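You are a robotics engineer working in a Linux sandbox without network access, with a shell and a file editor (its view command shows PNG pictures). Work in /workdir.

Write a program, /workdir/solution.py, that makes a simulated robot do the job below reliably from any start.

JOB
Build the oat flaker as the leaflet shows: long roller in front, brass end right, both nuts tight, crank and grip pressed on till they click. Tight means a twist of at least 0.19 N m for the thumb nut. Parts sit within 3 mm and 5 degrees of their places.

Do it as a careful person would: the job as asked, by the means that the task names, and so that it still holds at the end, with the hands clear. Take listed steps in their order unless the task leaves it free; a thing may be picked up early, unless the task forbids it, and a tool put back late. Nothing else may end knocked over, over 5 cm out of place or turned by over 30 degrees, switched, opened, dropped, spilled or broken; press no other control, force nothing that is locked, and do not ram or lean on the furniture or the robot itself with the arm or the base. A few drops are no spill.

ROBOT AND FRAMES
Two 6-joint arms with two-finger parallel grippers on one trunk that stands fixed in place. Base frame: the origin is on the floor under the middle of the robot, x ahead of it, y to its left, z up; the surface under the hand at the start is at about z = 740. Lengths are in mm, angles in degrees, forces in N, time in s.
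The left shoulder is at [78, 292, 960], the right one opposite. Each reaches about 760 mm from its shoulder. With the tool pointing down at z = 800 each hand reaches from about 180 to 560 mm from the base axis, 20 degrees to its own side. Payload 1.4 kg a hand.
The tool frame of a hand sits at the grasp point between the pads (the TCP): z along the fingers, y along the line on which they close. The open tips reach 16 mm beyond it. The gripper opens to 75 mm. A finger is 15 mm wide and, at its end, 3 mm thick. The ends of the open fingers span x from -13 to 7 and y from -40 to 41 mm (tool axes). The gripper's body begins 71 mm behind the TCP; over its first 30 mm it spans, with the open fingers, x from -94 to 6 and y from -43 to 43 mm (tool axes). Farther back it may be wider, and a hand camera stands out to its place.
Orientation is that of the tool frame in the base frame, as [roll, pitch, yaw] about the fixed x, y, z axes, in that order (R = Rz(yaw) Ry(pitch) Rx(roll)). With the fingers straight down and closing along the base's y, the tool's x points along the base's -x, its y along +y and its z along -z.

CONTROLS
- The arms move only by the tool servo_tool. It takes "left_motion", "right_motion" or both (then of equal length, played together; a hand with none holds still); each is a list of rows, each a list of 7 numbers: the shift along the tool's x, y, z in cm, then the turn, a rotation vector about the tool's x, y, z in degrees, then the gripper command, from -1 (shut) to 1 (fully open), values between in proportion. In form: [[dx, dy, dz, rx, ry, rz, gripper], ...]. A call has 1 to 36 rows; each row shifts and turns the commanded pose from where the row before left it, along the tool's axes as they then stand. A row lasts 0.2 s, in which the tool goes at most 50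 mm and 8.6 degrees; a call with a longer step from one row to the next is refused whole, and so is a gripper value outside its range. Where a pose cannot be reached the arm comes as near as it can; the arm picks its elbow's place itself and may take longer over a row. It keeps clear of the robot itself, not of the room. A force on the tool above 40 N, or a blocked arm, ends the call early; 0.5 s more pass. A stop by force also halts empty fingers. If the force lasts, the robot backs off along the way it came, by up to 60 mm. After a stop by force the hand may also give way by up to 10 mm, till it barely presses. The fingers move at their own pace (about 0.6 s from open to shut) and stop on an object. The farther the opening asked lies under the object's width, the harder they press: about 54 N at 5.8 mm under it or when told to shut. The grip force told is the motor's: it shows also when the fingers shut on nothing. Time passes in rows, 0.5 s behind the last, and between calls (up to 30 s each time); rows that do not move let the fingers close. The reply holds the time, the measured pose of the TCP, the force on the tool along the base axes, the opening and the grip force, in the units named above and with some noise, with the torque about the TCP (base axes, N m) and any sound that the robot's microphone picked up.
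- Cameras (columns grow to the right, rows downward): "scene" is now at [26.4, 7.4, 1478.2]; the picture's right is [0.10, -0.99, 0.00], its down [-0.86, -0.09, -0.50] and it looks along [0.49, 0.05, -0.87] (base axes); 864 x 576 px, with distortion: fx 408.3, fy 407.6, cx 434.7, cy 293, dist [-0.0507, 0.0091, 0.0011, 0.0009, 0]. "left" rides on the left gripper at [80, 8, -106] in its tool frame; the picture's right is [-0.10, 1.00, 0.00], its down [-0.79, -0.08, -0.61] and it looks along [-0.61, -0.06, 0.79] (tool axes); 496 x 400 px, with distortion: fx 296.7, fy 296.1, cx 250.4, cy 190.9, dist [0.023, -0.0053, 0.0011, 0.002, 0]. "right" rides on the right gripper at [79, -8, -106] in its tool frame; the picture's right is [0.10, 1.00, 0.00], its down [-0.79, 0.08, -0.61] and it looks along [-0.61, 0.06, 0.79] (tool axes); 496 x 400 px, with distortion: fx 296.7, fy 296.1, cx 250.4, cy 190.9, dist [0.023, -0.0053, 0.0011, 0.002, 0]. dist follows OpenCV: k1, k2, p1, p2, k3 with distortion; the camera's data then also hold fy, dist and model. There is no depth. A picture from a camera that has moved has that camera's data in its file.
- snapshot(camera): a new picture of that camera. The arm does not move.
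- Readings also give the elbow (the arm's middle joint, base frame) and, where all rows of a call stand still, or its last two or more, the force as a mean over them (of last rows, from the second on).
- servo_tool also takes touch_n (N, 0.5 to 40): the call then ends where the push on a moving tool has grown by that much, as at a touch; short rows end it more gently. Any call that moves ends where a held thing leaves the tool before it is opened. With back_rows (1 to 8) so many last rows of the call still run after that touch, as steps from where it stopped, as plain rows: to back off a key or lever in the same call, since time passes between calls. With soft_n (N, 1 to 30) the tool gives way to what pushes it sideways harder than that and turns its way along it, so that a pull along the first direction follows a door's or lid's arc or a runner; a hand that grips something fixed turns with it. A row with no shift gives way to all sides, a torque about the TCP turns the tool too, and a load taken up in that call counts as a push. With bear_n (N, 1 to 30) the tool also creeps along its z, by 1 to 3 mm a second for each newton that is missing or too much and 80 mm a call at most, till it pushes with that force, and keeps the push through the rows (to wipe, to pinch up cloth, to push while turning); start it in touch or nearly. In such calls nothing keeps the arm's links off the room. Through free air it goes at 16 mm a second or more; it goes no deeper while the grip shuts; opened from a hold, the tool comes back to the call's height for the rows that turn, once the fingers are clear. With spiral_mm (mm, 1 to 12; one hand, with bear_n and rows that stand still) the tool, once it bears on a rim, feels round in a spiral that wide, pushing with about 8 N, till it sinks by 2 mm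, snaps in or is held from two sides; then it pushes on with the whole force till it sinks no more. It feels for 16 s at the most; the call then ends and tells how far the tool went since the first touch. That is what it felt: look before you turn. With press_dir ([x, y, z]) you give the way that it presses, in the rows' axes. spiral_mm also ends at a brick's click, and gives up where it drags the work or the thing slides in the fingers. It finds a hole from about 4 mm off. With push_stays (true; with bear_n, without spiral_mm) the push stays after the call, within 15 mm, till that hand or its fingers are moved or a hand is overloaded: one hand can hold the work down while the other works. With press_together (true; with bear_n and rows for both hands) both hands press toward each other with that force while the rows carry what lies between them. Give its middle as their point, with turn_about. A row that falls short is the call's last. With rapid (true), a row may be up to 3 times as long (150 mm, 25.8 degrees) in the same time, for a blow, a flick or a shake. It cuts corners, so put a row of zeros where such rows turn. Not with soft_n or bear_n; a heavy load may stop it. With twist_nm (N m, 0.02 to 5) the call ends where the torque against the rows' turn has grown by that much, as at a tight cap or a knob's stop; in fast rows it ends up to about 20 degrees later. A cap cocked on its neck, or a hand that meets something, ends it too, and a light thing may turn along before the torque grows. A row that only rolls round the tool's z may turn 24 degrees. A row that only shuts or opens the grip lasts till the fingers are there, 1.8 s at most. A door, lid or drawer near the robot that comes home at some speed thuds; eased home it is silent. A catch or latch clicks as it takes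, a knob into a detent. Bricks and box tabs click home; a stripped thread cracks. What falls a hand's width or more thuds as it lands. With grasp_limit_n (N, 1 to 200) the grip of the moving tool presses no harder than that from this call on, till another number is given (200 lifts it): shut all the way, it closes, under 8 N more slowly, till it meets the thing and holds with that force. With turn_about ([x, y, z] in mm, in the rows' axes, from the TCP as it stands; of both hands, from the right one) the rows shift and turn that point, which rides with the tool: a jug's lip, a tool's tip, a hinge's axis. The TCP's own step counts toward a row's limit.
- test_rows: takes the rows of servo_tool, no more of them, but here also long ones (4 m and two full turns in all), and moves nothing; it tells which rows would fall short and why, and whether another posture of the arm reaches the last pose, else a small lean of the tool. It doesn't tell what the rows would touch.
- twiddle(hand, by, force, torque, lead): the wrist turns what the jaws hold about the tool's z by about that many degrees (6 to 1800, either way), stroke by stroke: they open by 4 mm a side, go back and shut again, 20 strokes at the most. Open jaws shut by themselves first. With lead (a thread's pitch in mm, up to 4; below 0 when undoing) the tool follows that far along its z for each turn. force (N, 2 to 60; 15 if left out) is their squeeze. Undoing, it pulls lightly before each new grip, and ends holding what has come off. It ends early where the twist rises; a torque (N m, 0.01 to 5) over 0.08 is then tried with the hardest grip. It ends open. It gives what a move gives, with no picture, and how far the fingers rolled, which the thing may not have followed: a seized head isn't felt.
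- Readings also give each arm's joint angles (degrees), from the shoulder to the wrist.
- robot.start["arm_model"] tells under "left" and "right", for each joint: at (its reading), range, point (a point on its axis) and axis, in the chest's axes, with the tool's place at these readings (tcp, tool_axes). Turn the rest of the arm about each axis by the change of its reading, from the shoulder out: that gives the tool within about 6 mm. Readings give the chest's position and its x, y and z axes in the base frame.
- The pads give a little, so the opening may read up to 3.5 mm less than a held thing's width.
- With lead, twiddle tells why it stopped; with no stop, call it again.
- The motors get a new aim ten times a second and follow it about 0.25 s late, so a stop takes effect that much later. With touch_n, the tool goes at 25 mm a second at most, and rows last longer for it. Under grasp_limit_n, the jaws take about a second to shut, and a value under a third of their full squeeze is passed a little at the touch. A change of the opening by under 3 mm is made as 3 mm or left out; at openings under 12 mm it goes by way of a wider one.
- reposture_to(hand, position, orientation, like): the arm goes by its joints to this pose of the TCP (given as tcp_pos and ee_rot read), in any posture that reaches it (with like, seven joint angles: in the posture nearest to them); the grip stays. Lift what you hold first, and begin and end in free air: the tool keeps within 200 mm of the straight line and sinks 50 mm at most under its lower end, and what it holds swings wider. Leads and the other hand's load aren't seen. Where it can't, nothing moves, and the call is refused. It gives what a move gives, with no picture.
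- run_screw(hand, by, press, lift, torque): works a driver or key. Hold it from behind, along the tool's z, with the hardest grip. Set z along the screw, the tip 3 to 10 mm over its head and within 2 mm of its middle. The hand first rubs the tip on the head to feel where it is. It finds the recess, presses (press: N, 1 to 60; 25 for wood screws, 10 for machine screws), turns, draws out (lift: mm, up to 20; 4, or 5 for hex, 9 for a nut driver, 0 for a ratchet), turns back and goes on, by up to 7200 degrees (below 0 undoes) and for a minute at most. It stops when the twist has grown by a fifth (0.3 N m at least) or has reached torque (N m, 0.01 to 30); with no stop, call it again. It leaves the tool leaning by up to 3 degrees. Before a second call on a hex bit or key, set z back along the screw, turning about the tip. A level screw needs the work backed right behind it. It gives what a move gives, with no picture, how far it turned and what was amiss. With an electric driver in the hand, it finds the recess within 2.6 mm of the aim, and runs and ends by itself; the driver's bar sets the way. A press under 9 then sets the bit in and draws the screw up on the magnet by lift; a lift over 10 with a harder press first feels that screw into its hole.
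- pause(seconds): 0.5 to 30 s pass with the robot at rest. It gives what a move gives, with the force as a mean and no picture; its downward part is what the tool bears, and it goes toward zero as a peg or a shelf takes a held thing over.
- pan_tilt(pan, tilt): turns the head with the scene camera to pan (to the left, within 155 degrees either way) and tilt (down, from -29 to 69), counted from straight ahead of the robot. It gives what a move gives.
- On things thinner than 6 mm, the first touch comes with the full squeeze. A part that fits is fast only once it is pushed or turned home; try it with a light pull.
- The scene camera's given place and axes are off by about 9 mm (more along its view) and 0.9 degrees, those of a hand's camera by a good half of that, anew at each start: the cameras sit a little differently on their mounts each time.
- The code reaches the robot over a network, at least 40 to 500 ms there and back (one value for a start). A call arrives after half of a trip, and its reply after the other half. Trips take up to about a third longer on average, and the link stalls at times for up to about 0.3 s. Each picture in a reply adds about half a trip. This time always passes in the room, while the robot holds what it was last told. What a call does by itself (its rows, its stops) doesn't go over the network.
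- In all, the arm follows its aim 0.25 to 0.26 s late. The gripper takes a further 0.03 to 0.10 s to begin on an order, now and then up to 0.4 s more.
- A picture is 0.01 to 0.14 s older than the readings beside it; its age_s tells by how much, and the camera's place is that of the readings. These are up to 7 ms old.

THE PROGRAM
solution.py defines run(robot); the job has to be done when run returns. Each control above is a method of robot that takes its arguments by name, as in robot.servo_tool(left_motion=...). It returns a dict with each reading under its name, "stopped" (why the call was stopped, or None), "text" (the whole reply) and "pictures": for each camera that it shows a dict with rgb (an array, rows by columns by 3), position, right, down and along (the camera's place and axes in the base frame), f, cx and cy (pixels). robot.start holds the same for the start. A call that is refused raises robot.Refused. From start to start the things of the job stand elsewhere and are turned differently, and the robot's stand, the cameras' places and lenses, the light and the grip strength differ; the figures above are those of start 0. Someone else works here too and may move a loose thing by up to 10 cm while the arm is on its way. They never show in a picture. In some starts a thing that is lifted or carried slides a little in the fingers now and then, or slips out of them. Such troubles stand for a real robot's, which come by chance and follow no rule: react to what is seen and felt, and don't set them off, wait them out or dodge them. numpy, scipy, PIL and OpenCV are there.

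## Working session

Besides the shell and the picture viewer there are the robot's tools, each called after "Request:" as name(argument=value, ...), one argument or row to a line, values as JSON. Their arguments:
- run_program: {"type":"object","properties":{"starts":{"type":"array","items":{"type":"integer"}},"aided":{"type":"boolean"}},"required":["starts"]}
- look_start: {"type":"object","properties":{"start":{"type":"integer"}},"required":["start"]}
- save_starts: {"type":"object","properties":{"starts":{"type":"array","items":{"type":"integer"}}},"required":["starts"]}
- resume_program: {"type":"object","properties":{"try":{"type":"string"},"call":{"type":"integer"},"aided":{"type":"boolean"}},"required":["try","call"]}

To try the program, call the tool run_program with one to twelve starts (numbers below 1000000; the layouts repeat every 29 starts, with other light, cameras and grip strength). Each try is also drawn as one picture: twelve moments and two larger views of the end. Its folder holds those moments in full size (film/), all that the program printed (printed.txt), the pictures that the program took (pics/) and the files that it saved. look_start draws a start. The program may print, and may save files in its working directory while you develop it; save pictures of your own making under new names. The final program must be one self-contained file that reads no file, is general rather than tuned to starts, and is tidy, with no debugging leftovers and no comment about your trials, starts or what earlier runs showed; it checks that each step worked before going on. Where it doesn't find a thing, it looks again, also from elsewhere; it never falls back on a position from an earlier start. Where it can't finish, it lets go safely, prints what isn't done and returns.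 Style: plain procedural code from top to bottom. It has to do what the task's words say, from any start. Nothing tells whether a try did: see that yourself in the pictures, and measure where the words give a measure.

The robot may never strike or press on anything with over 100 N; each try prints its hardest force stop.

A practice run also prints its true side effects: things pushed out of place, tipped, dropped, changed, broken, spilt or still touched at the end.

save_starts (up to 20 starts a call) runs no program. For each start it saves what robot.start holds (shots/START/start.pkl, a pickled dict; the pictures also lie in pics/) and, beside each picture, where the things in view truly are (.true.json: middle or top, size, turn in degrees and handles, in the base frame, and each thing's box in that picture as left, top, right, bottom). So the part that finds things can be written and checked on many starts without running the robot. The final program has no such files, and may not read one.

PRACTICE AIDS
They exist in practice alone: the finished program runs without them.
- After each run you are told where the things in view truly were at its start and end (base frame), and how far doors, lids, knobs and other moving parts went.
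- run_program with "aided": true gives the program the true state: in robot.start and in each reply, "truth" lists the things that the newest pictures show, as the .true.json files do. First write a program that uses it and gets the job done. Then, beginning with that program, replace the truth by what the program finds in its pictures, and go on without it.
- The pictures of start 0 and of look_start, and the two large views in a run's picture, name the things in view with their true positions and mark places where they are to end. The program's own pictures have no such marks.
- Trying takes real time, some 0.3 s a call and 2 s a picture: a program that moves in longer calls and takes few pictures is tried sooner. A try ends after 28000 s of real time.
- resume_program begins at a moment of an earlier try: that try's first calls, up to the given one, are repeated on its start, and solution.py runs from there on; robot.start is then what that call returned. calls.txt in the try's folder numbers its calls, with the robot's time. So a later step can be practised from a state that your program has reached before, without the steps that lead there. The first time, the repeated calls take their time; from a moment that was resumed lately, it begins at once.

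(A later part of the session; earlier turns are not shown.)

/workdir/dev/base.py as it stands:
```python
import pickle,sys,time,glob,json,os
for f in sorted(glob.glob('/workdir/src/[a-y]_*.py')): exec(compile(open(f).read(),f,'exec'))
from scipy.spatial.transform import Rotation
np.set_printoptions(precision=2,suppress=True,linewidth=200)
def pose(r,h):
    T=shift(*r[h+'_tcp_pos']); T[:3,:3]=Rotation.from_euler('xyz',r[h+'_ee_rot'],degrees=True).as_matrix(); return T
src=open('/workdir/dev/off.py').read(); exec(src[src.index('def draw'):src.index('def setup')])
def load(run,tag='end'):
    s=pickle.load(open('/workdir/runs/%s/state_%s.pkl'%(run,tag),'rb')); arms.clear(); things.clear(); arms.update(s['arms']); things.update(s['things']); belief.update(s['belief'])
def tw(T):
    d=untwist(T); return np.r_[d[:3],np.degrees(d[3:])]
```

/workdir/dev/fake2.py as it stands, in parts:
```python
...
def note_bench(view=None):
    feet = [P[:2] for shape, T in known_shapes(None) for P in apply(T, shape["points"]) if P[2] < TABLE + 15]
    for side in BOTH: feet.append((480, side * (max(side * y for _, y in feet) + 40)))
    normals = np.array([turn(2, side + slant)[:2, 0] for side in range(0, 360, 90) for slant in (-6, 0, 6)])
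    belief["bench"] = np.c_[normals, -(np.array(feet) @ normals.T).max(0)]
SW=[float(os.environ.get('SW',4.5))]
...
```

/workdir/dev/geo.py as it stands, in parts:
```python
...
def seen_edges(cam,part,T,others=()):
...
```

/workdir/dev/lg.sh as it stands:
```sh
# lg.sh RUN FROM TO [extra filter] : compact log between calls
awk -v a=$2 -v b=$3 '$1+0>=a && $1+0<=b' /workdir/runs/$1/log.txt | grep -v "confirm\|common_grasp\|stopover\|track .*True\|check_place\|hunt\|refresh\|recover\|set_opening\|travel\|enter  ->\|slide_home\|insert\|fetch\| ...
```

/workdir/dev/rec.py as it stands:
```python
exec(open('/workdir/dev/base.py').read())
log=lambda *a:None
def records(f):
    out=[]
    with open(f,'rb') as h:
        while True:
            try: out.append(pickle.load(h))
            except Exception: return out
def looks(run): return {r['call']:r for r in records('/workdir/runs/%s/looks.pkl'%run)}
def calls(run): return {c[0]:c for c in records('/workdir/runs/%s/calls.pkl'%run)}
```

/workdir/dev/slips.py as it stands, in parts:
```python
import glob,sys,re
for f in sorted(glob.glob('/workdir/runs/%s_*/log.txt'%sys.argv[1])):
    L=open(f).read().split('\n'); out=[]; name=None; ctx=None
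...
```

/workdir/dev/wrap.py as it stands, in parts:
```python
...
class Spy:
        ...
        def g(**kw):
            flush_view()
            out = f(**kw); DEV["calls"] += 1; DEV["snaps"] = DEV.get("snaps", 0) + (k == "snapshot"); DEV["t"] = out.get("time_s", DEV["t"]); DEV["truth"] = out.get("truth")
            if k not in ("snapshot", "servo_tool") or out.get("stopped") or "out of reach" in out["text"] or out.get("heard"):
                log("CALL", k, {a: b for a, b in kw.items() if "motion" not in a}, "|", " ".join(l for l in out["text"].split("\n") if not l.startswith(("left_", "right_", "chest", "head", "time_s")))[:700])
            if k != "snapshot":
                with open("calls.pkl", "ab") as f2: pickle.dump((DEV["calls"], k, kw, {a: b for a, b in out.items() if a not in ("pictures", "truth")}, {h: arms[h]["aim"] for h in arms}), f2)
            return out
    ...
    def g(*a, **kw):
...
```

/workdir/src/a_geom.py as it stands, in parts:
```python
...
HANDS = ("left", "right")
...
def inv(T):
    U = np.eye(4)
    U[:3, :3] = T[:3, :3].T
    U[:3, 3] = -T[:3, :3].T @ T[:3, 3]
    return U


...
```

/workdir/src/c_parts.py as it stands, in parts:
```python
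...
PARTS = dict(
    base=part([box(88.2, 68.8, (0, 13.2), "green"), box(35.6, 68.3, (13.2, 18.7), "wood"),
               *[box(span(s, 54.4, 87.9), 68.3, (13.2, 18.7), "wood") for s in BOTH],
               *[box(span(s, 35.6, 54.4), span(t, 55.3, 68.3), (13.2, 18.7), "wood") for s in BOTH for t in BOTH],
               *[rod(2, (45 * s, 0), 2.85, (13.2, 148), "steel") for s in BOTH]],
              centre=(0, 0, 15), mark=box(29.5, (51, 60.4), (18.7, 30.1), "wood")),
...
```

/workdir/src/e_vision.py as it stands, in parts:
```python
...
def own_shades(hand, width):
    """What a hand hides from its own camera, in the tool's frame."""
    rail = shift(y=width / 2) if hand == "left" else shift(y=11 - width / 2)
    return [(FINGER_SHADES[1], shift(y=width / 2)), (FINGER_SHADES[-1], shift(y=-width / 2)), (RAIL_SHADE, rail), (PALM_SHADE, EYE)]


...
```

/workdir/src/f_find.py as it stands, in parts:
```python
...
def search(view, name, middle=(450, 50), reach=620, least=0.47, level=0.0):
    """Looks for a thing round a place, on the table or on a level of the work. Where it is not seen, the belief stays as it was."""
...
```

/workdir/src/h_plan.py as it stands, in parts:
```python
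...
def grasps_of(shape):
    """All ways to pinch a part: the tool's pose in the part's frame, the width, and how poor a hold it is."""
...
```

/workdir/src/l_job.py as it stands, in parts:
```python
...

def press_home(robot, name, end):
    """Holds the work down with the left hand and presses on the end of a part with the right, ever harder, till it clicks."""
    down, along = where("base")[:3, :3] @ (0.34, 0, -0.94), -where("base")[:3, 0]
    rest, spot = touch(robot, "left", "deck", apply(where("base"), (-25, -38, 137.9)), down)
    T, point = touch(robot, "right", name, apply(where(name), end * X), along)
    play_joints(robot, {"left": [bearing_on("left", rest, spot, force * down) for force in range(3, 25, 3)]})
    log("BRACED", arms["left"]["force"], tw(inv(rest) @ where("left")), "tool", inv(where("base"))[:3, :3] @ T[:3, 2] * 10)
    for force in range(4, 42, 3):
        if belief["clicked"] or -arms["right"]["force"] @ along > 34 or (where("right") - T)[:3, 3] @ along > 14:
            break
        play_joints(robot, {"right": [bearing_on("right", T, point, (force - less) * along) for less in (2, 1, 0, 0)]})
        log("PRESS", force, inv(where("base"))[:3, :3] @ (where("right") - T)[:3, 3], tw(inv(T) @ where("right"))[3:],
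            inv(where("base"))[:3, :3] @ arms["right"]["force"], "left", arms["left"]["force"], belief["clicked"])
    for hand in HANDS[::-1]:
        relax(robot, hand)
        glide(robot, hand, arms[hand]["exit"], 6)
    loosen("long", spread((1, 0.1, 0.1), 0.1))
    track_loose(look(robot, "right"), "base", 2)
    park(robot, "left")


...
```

```bash
cd /workdir && export OMP_NUM_THREADS=1 OPENBLAS_NUM_THREADS=1; cat > /tmp/bl2.py <<'E'
exec(open('/workdir/dev/rec.py').read())
import re,collections
st=collections.defaultdict(list)
for d in sorted(glob.glob('/workdir/runs/02[45]_*')):
    run=d.split('/')[-1]; R=looks(run)
    for l in open(d+'/log.txt'):
        m=re.search(r' inspect <([a-z]+)( \d)?>',l)
        if not m or m.group(1) not in('hopper','cheek','deck','box','grip'): continue
        c=int(l.split()[0]); r=R[c] if R[c]['rides']!='scene' else R[c-1]; h=r['rides']
        v=dict(r['lens'],rgb=np.empty((400,496,0))); sh=[(s,inv(r['mount'])@U) for s,U in own_shades(h,r['width'][h])]
        TH={n:t for n,t in r['things'].items() if t[0]}; tot=0
        for n,(k,T,p) in TH.items():
            if n=='base' or p and p not in HANDS:
                tot+=seen_edges(v,PARTS[k],T,sh+[(PARTS[a],U) for o,(a,U,_) in TH.items() if o!=n])[3].sum()
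        st[m.group(1)].append((int(tot),run[:3]+'_'+run[9:],c))
for k,v in st.items(): v.sort(); print(k,np.percentile([a[0] for a in v],[0,5,20,50,80]),' '.join('%d:%s:%d'%a for a in v[:22]))
E
python3 /tmp/bl2.py
```

```text
cheek [  82.   272.3  414.2  661.5 1644.4] 82:024_99:176 84:025_118:144 92:025_128:169 165:024_96:145 249:024_107:142 256:024_88:128 270:024_112:124 271:025_121:174 272:024_96:176 274:025_128:204 274:025_143:146 277:025_118:149 278:024_98:143 278:025_118:151 279:025_118:184 280:024_99:179 282:025_118:153 283:024_98:105 288:025_128:172 288:025_131:140 290:025_118:147 293:025_139:130
deck [ 330.   533.   821.4 1553.  2740. ] 330:025_121:477 373:025_138:499 411:025_144:485 512:025_143:486 512:025_143:495 542:025_144:482 551:025_121:474 551:025_138:496 576:025_129:400 613:024_108:414 626:024_99:558 636:025_129:403 662:024_109:408 675:025_143:483 705:024_99:553 746:025_143:488 759:025_143:490 764:024_109:411 799:025_143:498 827:024_99:556 845:024_108:417 846:024_108:419
grip [  65.   1021.05 1220.2  1477.   2055.8 ] 65:024_109:775 79:025_129:773 84:025_138:880 106:024_107:854 849:025_121:915 862:025_144:877 902:024_98:780 1012:025_118:823 1015:024_112:743 1026:025_138:907 1028:024_99:984 1036:024_99:989 1039:024_96:820 1051:024_98:783 1062:024_98:785 1067:024_99:987 1083:024_110:817 1086:025_123:932 1097:024_99:991 1103:025_123:840 1106:025_131:914 1118:025_118:826
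hopper [  0.   16.8 118.  194.  664.6] 0:024_110:892 0:024_93:966 0:024_99:1083 16:024_109:831 18:024_110:906 22:024_99:1091 48:024_99:1093 70:024_99:1088 71:024_99:1086 71:025_139:937 101:025_121:976 103:025_121:978 113:025_129:835 118:024_107:917 118:024_112:830 119:024_110:895 127:025_121:973 132:025_138:978 134:024_112:833 145:024_107:914 146:025_131:972 149:024_107:919
box [237.  317.  387.4 618.  994.8] 237:025_138:1044 243:025_138:1041 250:025_138:1042 300:025_129:889 305:025_144:1012 313:025_121:1041 314:025_121:1038 319:025_123:1058 319:025_123:1059 320:025_121:1039 321:025_123:1061 340:025_129:886 340:025_129:887 341:025_118:944 341:025_118:945 342:025_118:947 343:024_88:1005 351:024_88:1003 354:024_98:907 354:024_98:908 357:024_98:910 362:024_88:1002
```

```bash
cd /workdir && sed -i 's|    belief\["bench"\] = np.c_\[normals, -(np.array(feet) @ normals.T).max(0)\]|    belief.update(bench=np.c_[normals, -(np.array(feet) @ normals.T).max(0)], front=min(x for x, _ in feet))|' dev/fake2.py; export OMP_NUM_THREADS=1 OPENBLAS_NUM_THREADS=1; N=1 python3 dev/fake.py 3 5 7 8 17; W=130 bash dev/lg.sh 025_start144 276 300 "is_in_place\|look_at\|line_up\|slide_in\|reach_for"; echo; W=130 bash dev/lg.sh 025_start121 795 826 "is_in_place\|look_at\|line_up\|slide_in\|reach_for"
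```

```text
3 12s/12 ~bear0 ~bear0 ~grip0 ~nut 0 ~nut 0 S14/14(85@62,65@48)
5 16s/16 ~bear0 ~bear0 ~grip0 ~nut 0 ~nut 0 S10/18(65@48,105@50) S9/9(65@48,85@62)
7 12s/12 ~bear0 ~grip0 ~nut 0 S12/19(85@62,85@38) S8/8(65@48,85@62)
8 12s/12 ~bear0 ~grip0 ~nut 0 ~nut 0 S14/21(65@48,85@62) S8/8(65@48,85@62)
17 10s/10 ~bear0 ~grip0 ~nut 0 ~nut 0 S4/18(65@48) S15/15(85@62,105@50)
 277 645 inspect True off [1.9 0.7 35.5] rot [0.2 -0.1 -0.4] F [-1. 1. -1.] 
 277 645 slide_on 
 278 649 lead 34..25 off [-0.1 -0.5 23.9] rot [-0.2 0.1 0. ] F [-0. -0. -1.] 
 279 652 lead 21..-0 off [1. 1.6 21.8] rot [2.3 0.7 0.1] F [-9. 4. 11.] 
 280 655 lead 21*16 3.5 1.8 1.2 1 off [0.4 -0.2 22.5] rot [0. -0.2 -0.2] F [-3. 6. 4.] 
 281 659 lead 22*16 5.0 1.8 2.4 1 off [-0.4 -0.5 22.1] rot [-0.4 0.3 -0.1] F [3. -4. 5.] 
 283 660 inspect True off [-0.2 -0.6 23.7] rot [0.1 0.2 0.1] F [-2. 2. -2.] 
 283 660 slide_on True off [-0.2 -0.6 23.7] rot [0.1 0.2 0.1] F [-2. 2. -2.] 
 286 665 find_among bearing 4 cheek 1 ([0. -19. 75.],[0. -19. 78.],[0. -19. 81.],[0. -19. 87.]) 1..0 True 
 288 668 find_among bearing 4 cheek 1 ([0. -19. 75.],[0. -19. 78.],[0. -19. 81.],[0. -19. 87.]) 1..0 False 
 291 676 find_among bearing 4 cheek 1 ([0. -19. 75.],[0. -19. 78.],[0. -19. 81.],[0. -19. 87.]) 1..0 False 
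 294 685 find_among bearing 4 cheek 1 ([0. -19. 75.],[0. -19. 78.],[0. -19. 81.],[0. -19. 87.]) 1..0 True 
 294 685 find_among bearing 4 cheek 1 ([-1. -17. 101.]) 2..0 0.5 True 
 294 685 find_among bearing 4 cheek 1 ([-1. -17. 101.]) 2..0 0.5 True 
 294 685 find_among bearing 4 cheek 1 ([-1. -17. 101.]) 2..0 0.5 True 
 294 685 find_among bearing 4 cheek 1 ([-1. -17. 101.]) 2..0 0.5 True 
 294 685 MISHAP the bearing 4 does not sit in its place
 296 701 ==== STEP 6 bearing
 296 701 take bearing 4 [left g115 open41 cost0.9 way[-23. 0. 39.]] [-0. 0. 27.]

 798 1931 inspect True off [35.4 4. 5.3] rot [0.3 0.4 0. ] F [-3. -2. -1.] 
 801 1938 inspect True off [13.7 -0.4 -3.1] rot [0.9 1.4 -0.2] F [4. 2. -0.] 
 803 1941 inspect True off [14.8 -0.7 -2.2] rot [0.2 0.2 0.1] F [-2. -1. -1.] 
 805 1945 inspect True off [15.9 1.7 1.8] rot [0.2 0.7 -0. ] F [5. 3. -1.] 
 807 1948 inspect True off [16. -0.5 -0.1] rot [-0.5 -0.1 -0.2] F [-1. -1. -1.] 
 807 1948 slide_on 
 808 1952 lead 15..7 off [9.6 -0.3 0.7] rot [-0.3 -0.3 -0.1] F [-1. -1. -1.] 
 809 1954 lead 8..-2 off [2.9 -1.1 0.5] rot [-0.5 -0.6 0.2] F [-2. -3. -0.] 
 811 1956 inspect True off [4.1 -0.4 0.4] rot [-0.2 -0.6 0.4] F [-5. -4. -2.] 
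 811 1956 slide_on True off [4.1 -0.4 0.4] rot [-0.2 -0.6 0.4] F [-5. -4. -2.] 
 813 1960 find_swing 
 815 1963 find_among crank long ([90. 0. 0.],[90. 0. 0.],[90. 0. 0.],[90. 0. 0.]) 2..0 False 
 817 1965 find_among crank long ([90. 0. 0.],[90. 0. 0.],[90. 0. 0.],[90. 0. 0.]) 2..0 False 
 819 1968 find_among crank long ([90. 0. 0.],[90. 0. 0.],[90. 0. 0.],[90. 0. 0.]) 2..0 False 
 819 1968 MISHAP the crank is not to be seen on its shaft
 821 1974 search crank [402. -58. 842.] 135 q0.66 c0.69 m0.66 
 821 1974 ==== STEP 14 crank
 821 1974 clear {..} [400. 44. 741.] crank
 821 1974 clear 0 
 821 1974 slip_on crank long [86. 0. 0.] 12
 821 1974 examine crank
 823 1979 search crank [336. -180. 749.] 35 q0.73 c0.88 m0.73 
 823 1979 take crank [right g862 open38 cost0.7 way[4. -22. 39.]] [0. 0. 25.]
```

```bash
cd /workdir && export OMP_NUM_THREADS=1 OPENBLAS_NUM_THREADS=1; cat > dev/cr2.py <<'E'
exec(open('/workdir/dev/rec.py').read())
import re
kind=sys.argv[1]; G=grasps_of(PARTS[kind]); np.set_printoptions(precision=1)
for d in sorted(glob.glob('/workdir/runs/%s_*'%sys.argv[2])):
    run=d.split('/')[-1]; L=open(d+'/log.txt').read().split('\n'); R=None
    for i,l in enumerate(L):
        m=re.search(r'fetch -> \(%s,\[(\w+) g(\d+) open(\d+) .*way\[(.*?)\]'%kind,re.sub(' +',' ',l))
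        if m: last=m
        if re.search(r' let_go <%s>$'%kind,l.strip()) or 'MISHAP the %s would not'%kind in l:
            R=R or looks(run); c=int(l.split()[0]); r=R[max(k for k in R if k<=c and R[k]['rides']==last.group(1))]; B=r['cam']@r['things']['base'][1]; T=inv(B)@r['cam']@r['things'][kind][1]; t=inv(B)@r['tool'][last.group(1)]
            so=[x for x in L[:i] if 'slide_on' in x and '->' in x][-1]; off=re.search(r'off \[ *(\S+)',so)
            nxt=[x for x in L[i:i+40] if 'MISHAP' in x or 'press_home' in x][:1]
            print(run[:3]+'_'+run[9:],'w%.0f'%G['width'][int(last.group(2))] if int(last.group(2))<len(G['width']) else '','ang %.0f'%np.degrees(np.arctan2(T[2,1],T[2,2])),'in',(inv(T)@t)[:3,3].round(),'z',t[:3,2],'y',t[:3,1],'way',(B[:3,:3].T@np.array(last.group(4).split(),float)).round(),'h',off and off.group(1),'FELL' if nxt and 'MISHAP' in nxt[0] else '')
E
python3 dev/cr2.py crank "02[2-5]" | sed 's/\. / /g; s/  */ /g'
```

```text
022_32 w10 ang 90 in [ 5 12 -22.] z [-0 0.3 -1 ] y [-1 -0 0.] way [ 1 -12 43.] h -2.7 FELL
022_32 w22 ang 60 in [17 -0 8.] z [-0.7 0.6 -0.3] y [0 0.5 0.9] way [ 32 -27 16.] h -2.8 FELL
022_32 w22 ang 60 in [19 -0 6.] z [-0.9 0.4 -0.2] y [0 0.5 0.9] way [ 39 -19 11.] h -1.9 FELL
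022_32 w22 ang 15 in [20 0 9.] z [-0.9 0.1 -0.4] y [-0 -1 -0.3] way [39 -5 21.] h -1.6 FELL
022_32 w10 ang 90 in [ 5 12 -21.] z [-0 0.3 -1 ] y [-1 -0 0.] way [ 0 -12 43.] h -1 FELL
022_32 w22 ang 30 in [ 3 0 -1.] z [-0 0.5 -0.9] y [-0 0.9 0.5] way [ 1 -22 39.] h 0.4 FELL
022_33 w10 ang 90 in [ 5 11 -21.] z [ 0 0.3 -1 ] y [-1 0 -0.] way [ -0 -12 43.] h 1.9 
022_34 w10 ang 90 in [ 5 13 -20.] z [ 0 0 -1.] y [-1 0 -0.] way [-0 -0 45.] h 0.3 
022_36 w10 ang 90 in [ 5 13 -21.] z [ 0 0.3 -1 ] y [-1 0 -0.] way [ -1 -12 43.] h 1.4 
022_37 w10 ang 90 in [ 5 12 -21.] z [ 0 0.3 -1 ] y [-1 0 -0.] way [ -1 -12 43.] h 1.7 
022_42 w10 ang 90 in [ 5 12 -23.] z [ 0 0.3 -1 ] y [-1 -0 -0.] way [ 1 -12 43.] h 1.1 
022_45 w10 ang 90 in [ 5 12 -23.] z [ 0 0.3 -1 ] y [-1 0 -0.] way [ -0 -11 44.] h 2.9 
022_46 w10 ang 90 in [ 5 11 -21.] z [-0 0.3 -1 ] y [-1 -0 0.] way [ 0 -12 43.] h 1.2 
022_47 w10 ang 90 in [ 5 13 -20.] z [-0 0.3 -1 ] y [-1 0 0.] way [ 0 -12 43.] h -0.5 
022_57 w10 ang 90 in [ 5 12 -21.] z [ 0 0.3 -1 ] y [-1 0 0.] way [ 1 -12 43.] h 2.1 
022_60 w10 ang 90 in [ 5 12 -22.] z [-0 0.3 -1 ] y [-1 -0 0.] way [ 0 -11 44.] h 1.3 
023_61 w10 ang 90 in [ 5 12 -22.] z [ 0 0.3 -1 ] y [-1 0 -0.] way [ 0 -12 43.] h -0.7 FELL
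023_61 w14 ang 60 in [ 20 0 -30.] z [-1 0.2 -0.1] y [-0 -0.5 -0.9] way [ 35 -24 14.] h -0.2 FELL
023_61 w22 ang 45 in [20 -0 7.] z [-0.9 0.4 -0.4] y [-0 0.7 0.7] way [ 39 -16 16.] h 1.4 
023_62 w10 ang 90 in [ 5 13 -21.] z [ 0 0.3 -1 ] y [-1 -0 -0.] way [ 1 -12 43.] h 2.7 
023_65 w10 ang 90 in [ 5 13 -20.] z [-0 0.3 -1 ] y [-1 -0 0.] way [ 0 -11 43.] h 2.4 
023_66 w10 ang 90 in [ 5 12 -23.] z [ 0 0.3 -1 ] y [-1 0 -0.] way [ 0 -11 43.] h 2.3 
023_68 w10 ang 90 in [ 5 13 -19.] z [ 0 0.5 -0.9] y [-1 0 -0.] way [ 1 -22 39.] h 0.9 
023_69 w10 ang 90 in [ 5 11 -20.] z [-0 0.3 -1 ] y [-1 -0 0.] way [ 0 -12 43.] h 4.5 
023_72 w10 ang 90 in [ 5 10 -19.] z [-0 0.5 -0.9] y [-1 -0 0.] way [ 0 -22 39.] h -0.9 
023_73 w10 ang 90 in [ 5 13 -21.] z [-0 0.3 -1 ] y [-1 -0 0.] way [ 0 -12 43.] h 3.2 
023_74 w10 ang 90 in [ 5 11 -22.] z [ 0 0.3 -1 ] y [-1 0 -0.] way [ 0 -12 43.] h 1.9 
023_77 w10 ang 90 in [ 5 12 -23.] z [ 0 0.3 -1 ] y [-1 0 0.] way [ 0 -12 43.] h 0.9 
023_82 w10 ang 90 in [ 5 14 -37.] z [-0 0.5 -0.9] y [-1 -0 0.] way [ 0 -22 39.] h 1.1 FELL
023_82 w14 ang 60 in [ 18 -0 -27.] z [-0.9 0.4 -0.2] y [0 0.5 0.9] way [ 39 -20 11.] h 3 
023_85 w22 ang 0 in [18 0 6.] z [-0.9 0 -0.5] y [-0 -1 0.] way [39 -0 23.] h -0.5 
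024_107 w10 ang 90 in [ 5 13 -22.] z [ 0 0.3 -1 ] y [-1 0 -0.] way [ 0 -12 44.] h 0.4 
024_108 w10 ang 90 in [ 5 12 -21.] z [ 0 0.3 -1 ] y [-1 0 -0.] way [ 0 -11 43.] h 2.4 
024_109 w10 ang 90 in [ 5 12 -23.] z [-0 0.3 -1 ] y [-1 -0 0.] way [ 0 -12 44.] h 0.1 
024_110 w10 ang 90 in [ 5 12 -21.] z [ 0 0.3 -1 ] y [-1 0 -0.] way [ -0 -12 43.] h 3 
024_112 w10 ang 90 in [ 5 12 -19.] z [ 0 0.5 -0.9] y [-1 0 -0.] way [ -1 -22 39.] h 0.1 
024_113 w10 ang 90 in [ 5 12 -20.] z [ 0 0.3 -1 ] y [-1 0 -0.] way [ 0 -11 44.] h 1.1 
024_87 w10 ang 90 in [ 5 11 -21.] z [ 0 0.3 -1 ] y [-1 0 -0.] way [ -0 -11 43.] h 2.5 
024_88 w10 ang 90 in [ 5 11 -19.] z [-0 0.5 -0.9] y [-1 -0 0.] way [ 0 -22 39.] h 1.2 
024_93 w10 ang 90 in [ 5 13 -24.] z [ 0 0 -1.] y [-1 0 -0.] way [ 0 -0 45.] h 0.6 
024_96 w10 ang 90 in [ 5 12 -23.] z [-0 0.3 -1 ] y [-1 0 0.] way [ -0 -12 43.] h 0.9 
024_98 w10 ang 90 in [ 5 12 -20.] z [-0 0.3 -1 ] y [-1 0 0.] way [ 1 -12 43.] h 1.1 
024_99 w10 ang 90 in [ 5 12 -22.] z [ 0 0.3 -1 ] y [-1 -0 -0.] way [ 0 -11 44.] h 2.6 
025_118 w10 ang 90 in [ 5 14 -20.] z [-0 0.2 -1 ] y [-1 -0 0.] way [ 1 -11 44.] h 2.9 
025_121 w10 ang 90 in [ 5 13 -41.] z [ 0 0 -1.] y [-1 -0 -0.] way [ 0 -0 45.] h 4.1 FELL
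025_121 w22 ang 45 in [18 -0 7.] z [-0.9 0.4 -0.4] y [-0 0.7 0.7] way [ 39 -16 16.] h 0 
025_123 w10 ang 90 in [ 5 13 -24.] z [-0 0 -1.] y [-1 -0 0.] way [ 0 -0 45.] h 1.4 
025_129 w10 ang 90 in [ 5 12 -21.] z [ 0 0.3 -1 ] y [-1 0 -0.] way [ -0 -11 44.] h 2.2 
025_131 w10 ang 90 in [ 5 11 -21.] z [ 0 0.3 -1 ] y [-1 0 0.] way [ -1 -12 43.] h 1.2 
025_134 w10 ang 90 in [ 5 14 -20.] z [ 0 0.2 -1 ] y [-1 -0 -0.] way [ 0 -12 43.] h 2 
025_138 w10 ang 90 in [ 5 12 -21.] z [-0 0.2 -1 ] y [-1 -0 0.] way [ 1 -12 43.] h 4.4 
025_139 w10 ang 90 in [ 5 12 -21.] z [-0 0.3 -1 ] y [-1 -0 0.] way [ -0 -12 43.] h 1.8 
025_143 w14 ang 60 in [ 19 0 -26.] z [-0.9 0.4 -0.3] y [-0 0.5 0.9] way [ 39 -20 12.] h -0.7 
025_144 w10 ang 90 in [ 5 12 -22.] z [ 0 0.3 -1 ] y [-1 0 -0.] way [ -1 -12 43.] h -2.2 
```

```bash
cd /workdir && wc -l src/*.py
```

```text
   164 src/a_geom.py
    49 src/b_model.py
    75 src/c_arm.py
   114 src/c_parts.py
   158 src/d_belief.py
   220 src/e_vision.py
   293 src/f_find.py
   253 src/g_move.py
   242 src/h_plan.py
   154 src/i_look.py
   480 src/j_handle.py
   145 src/k_base.py
   297 src/l_job.py
  2644 total
```

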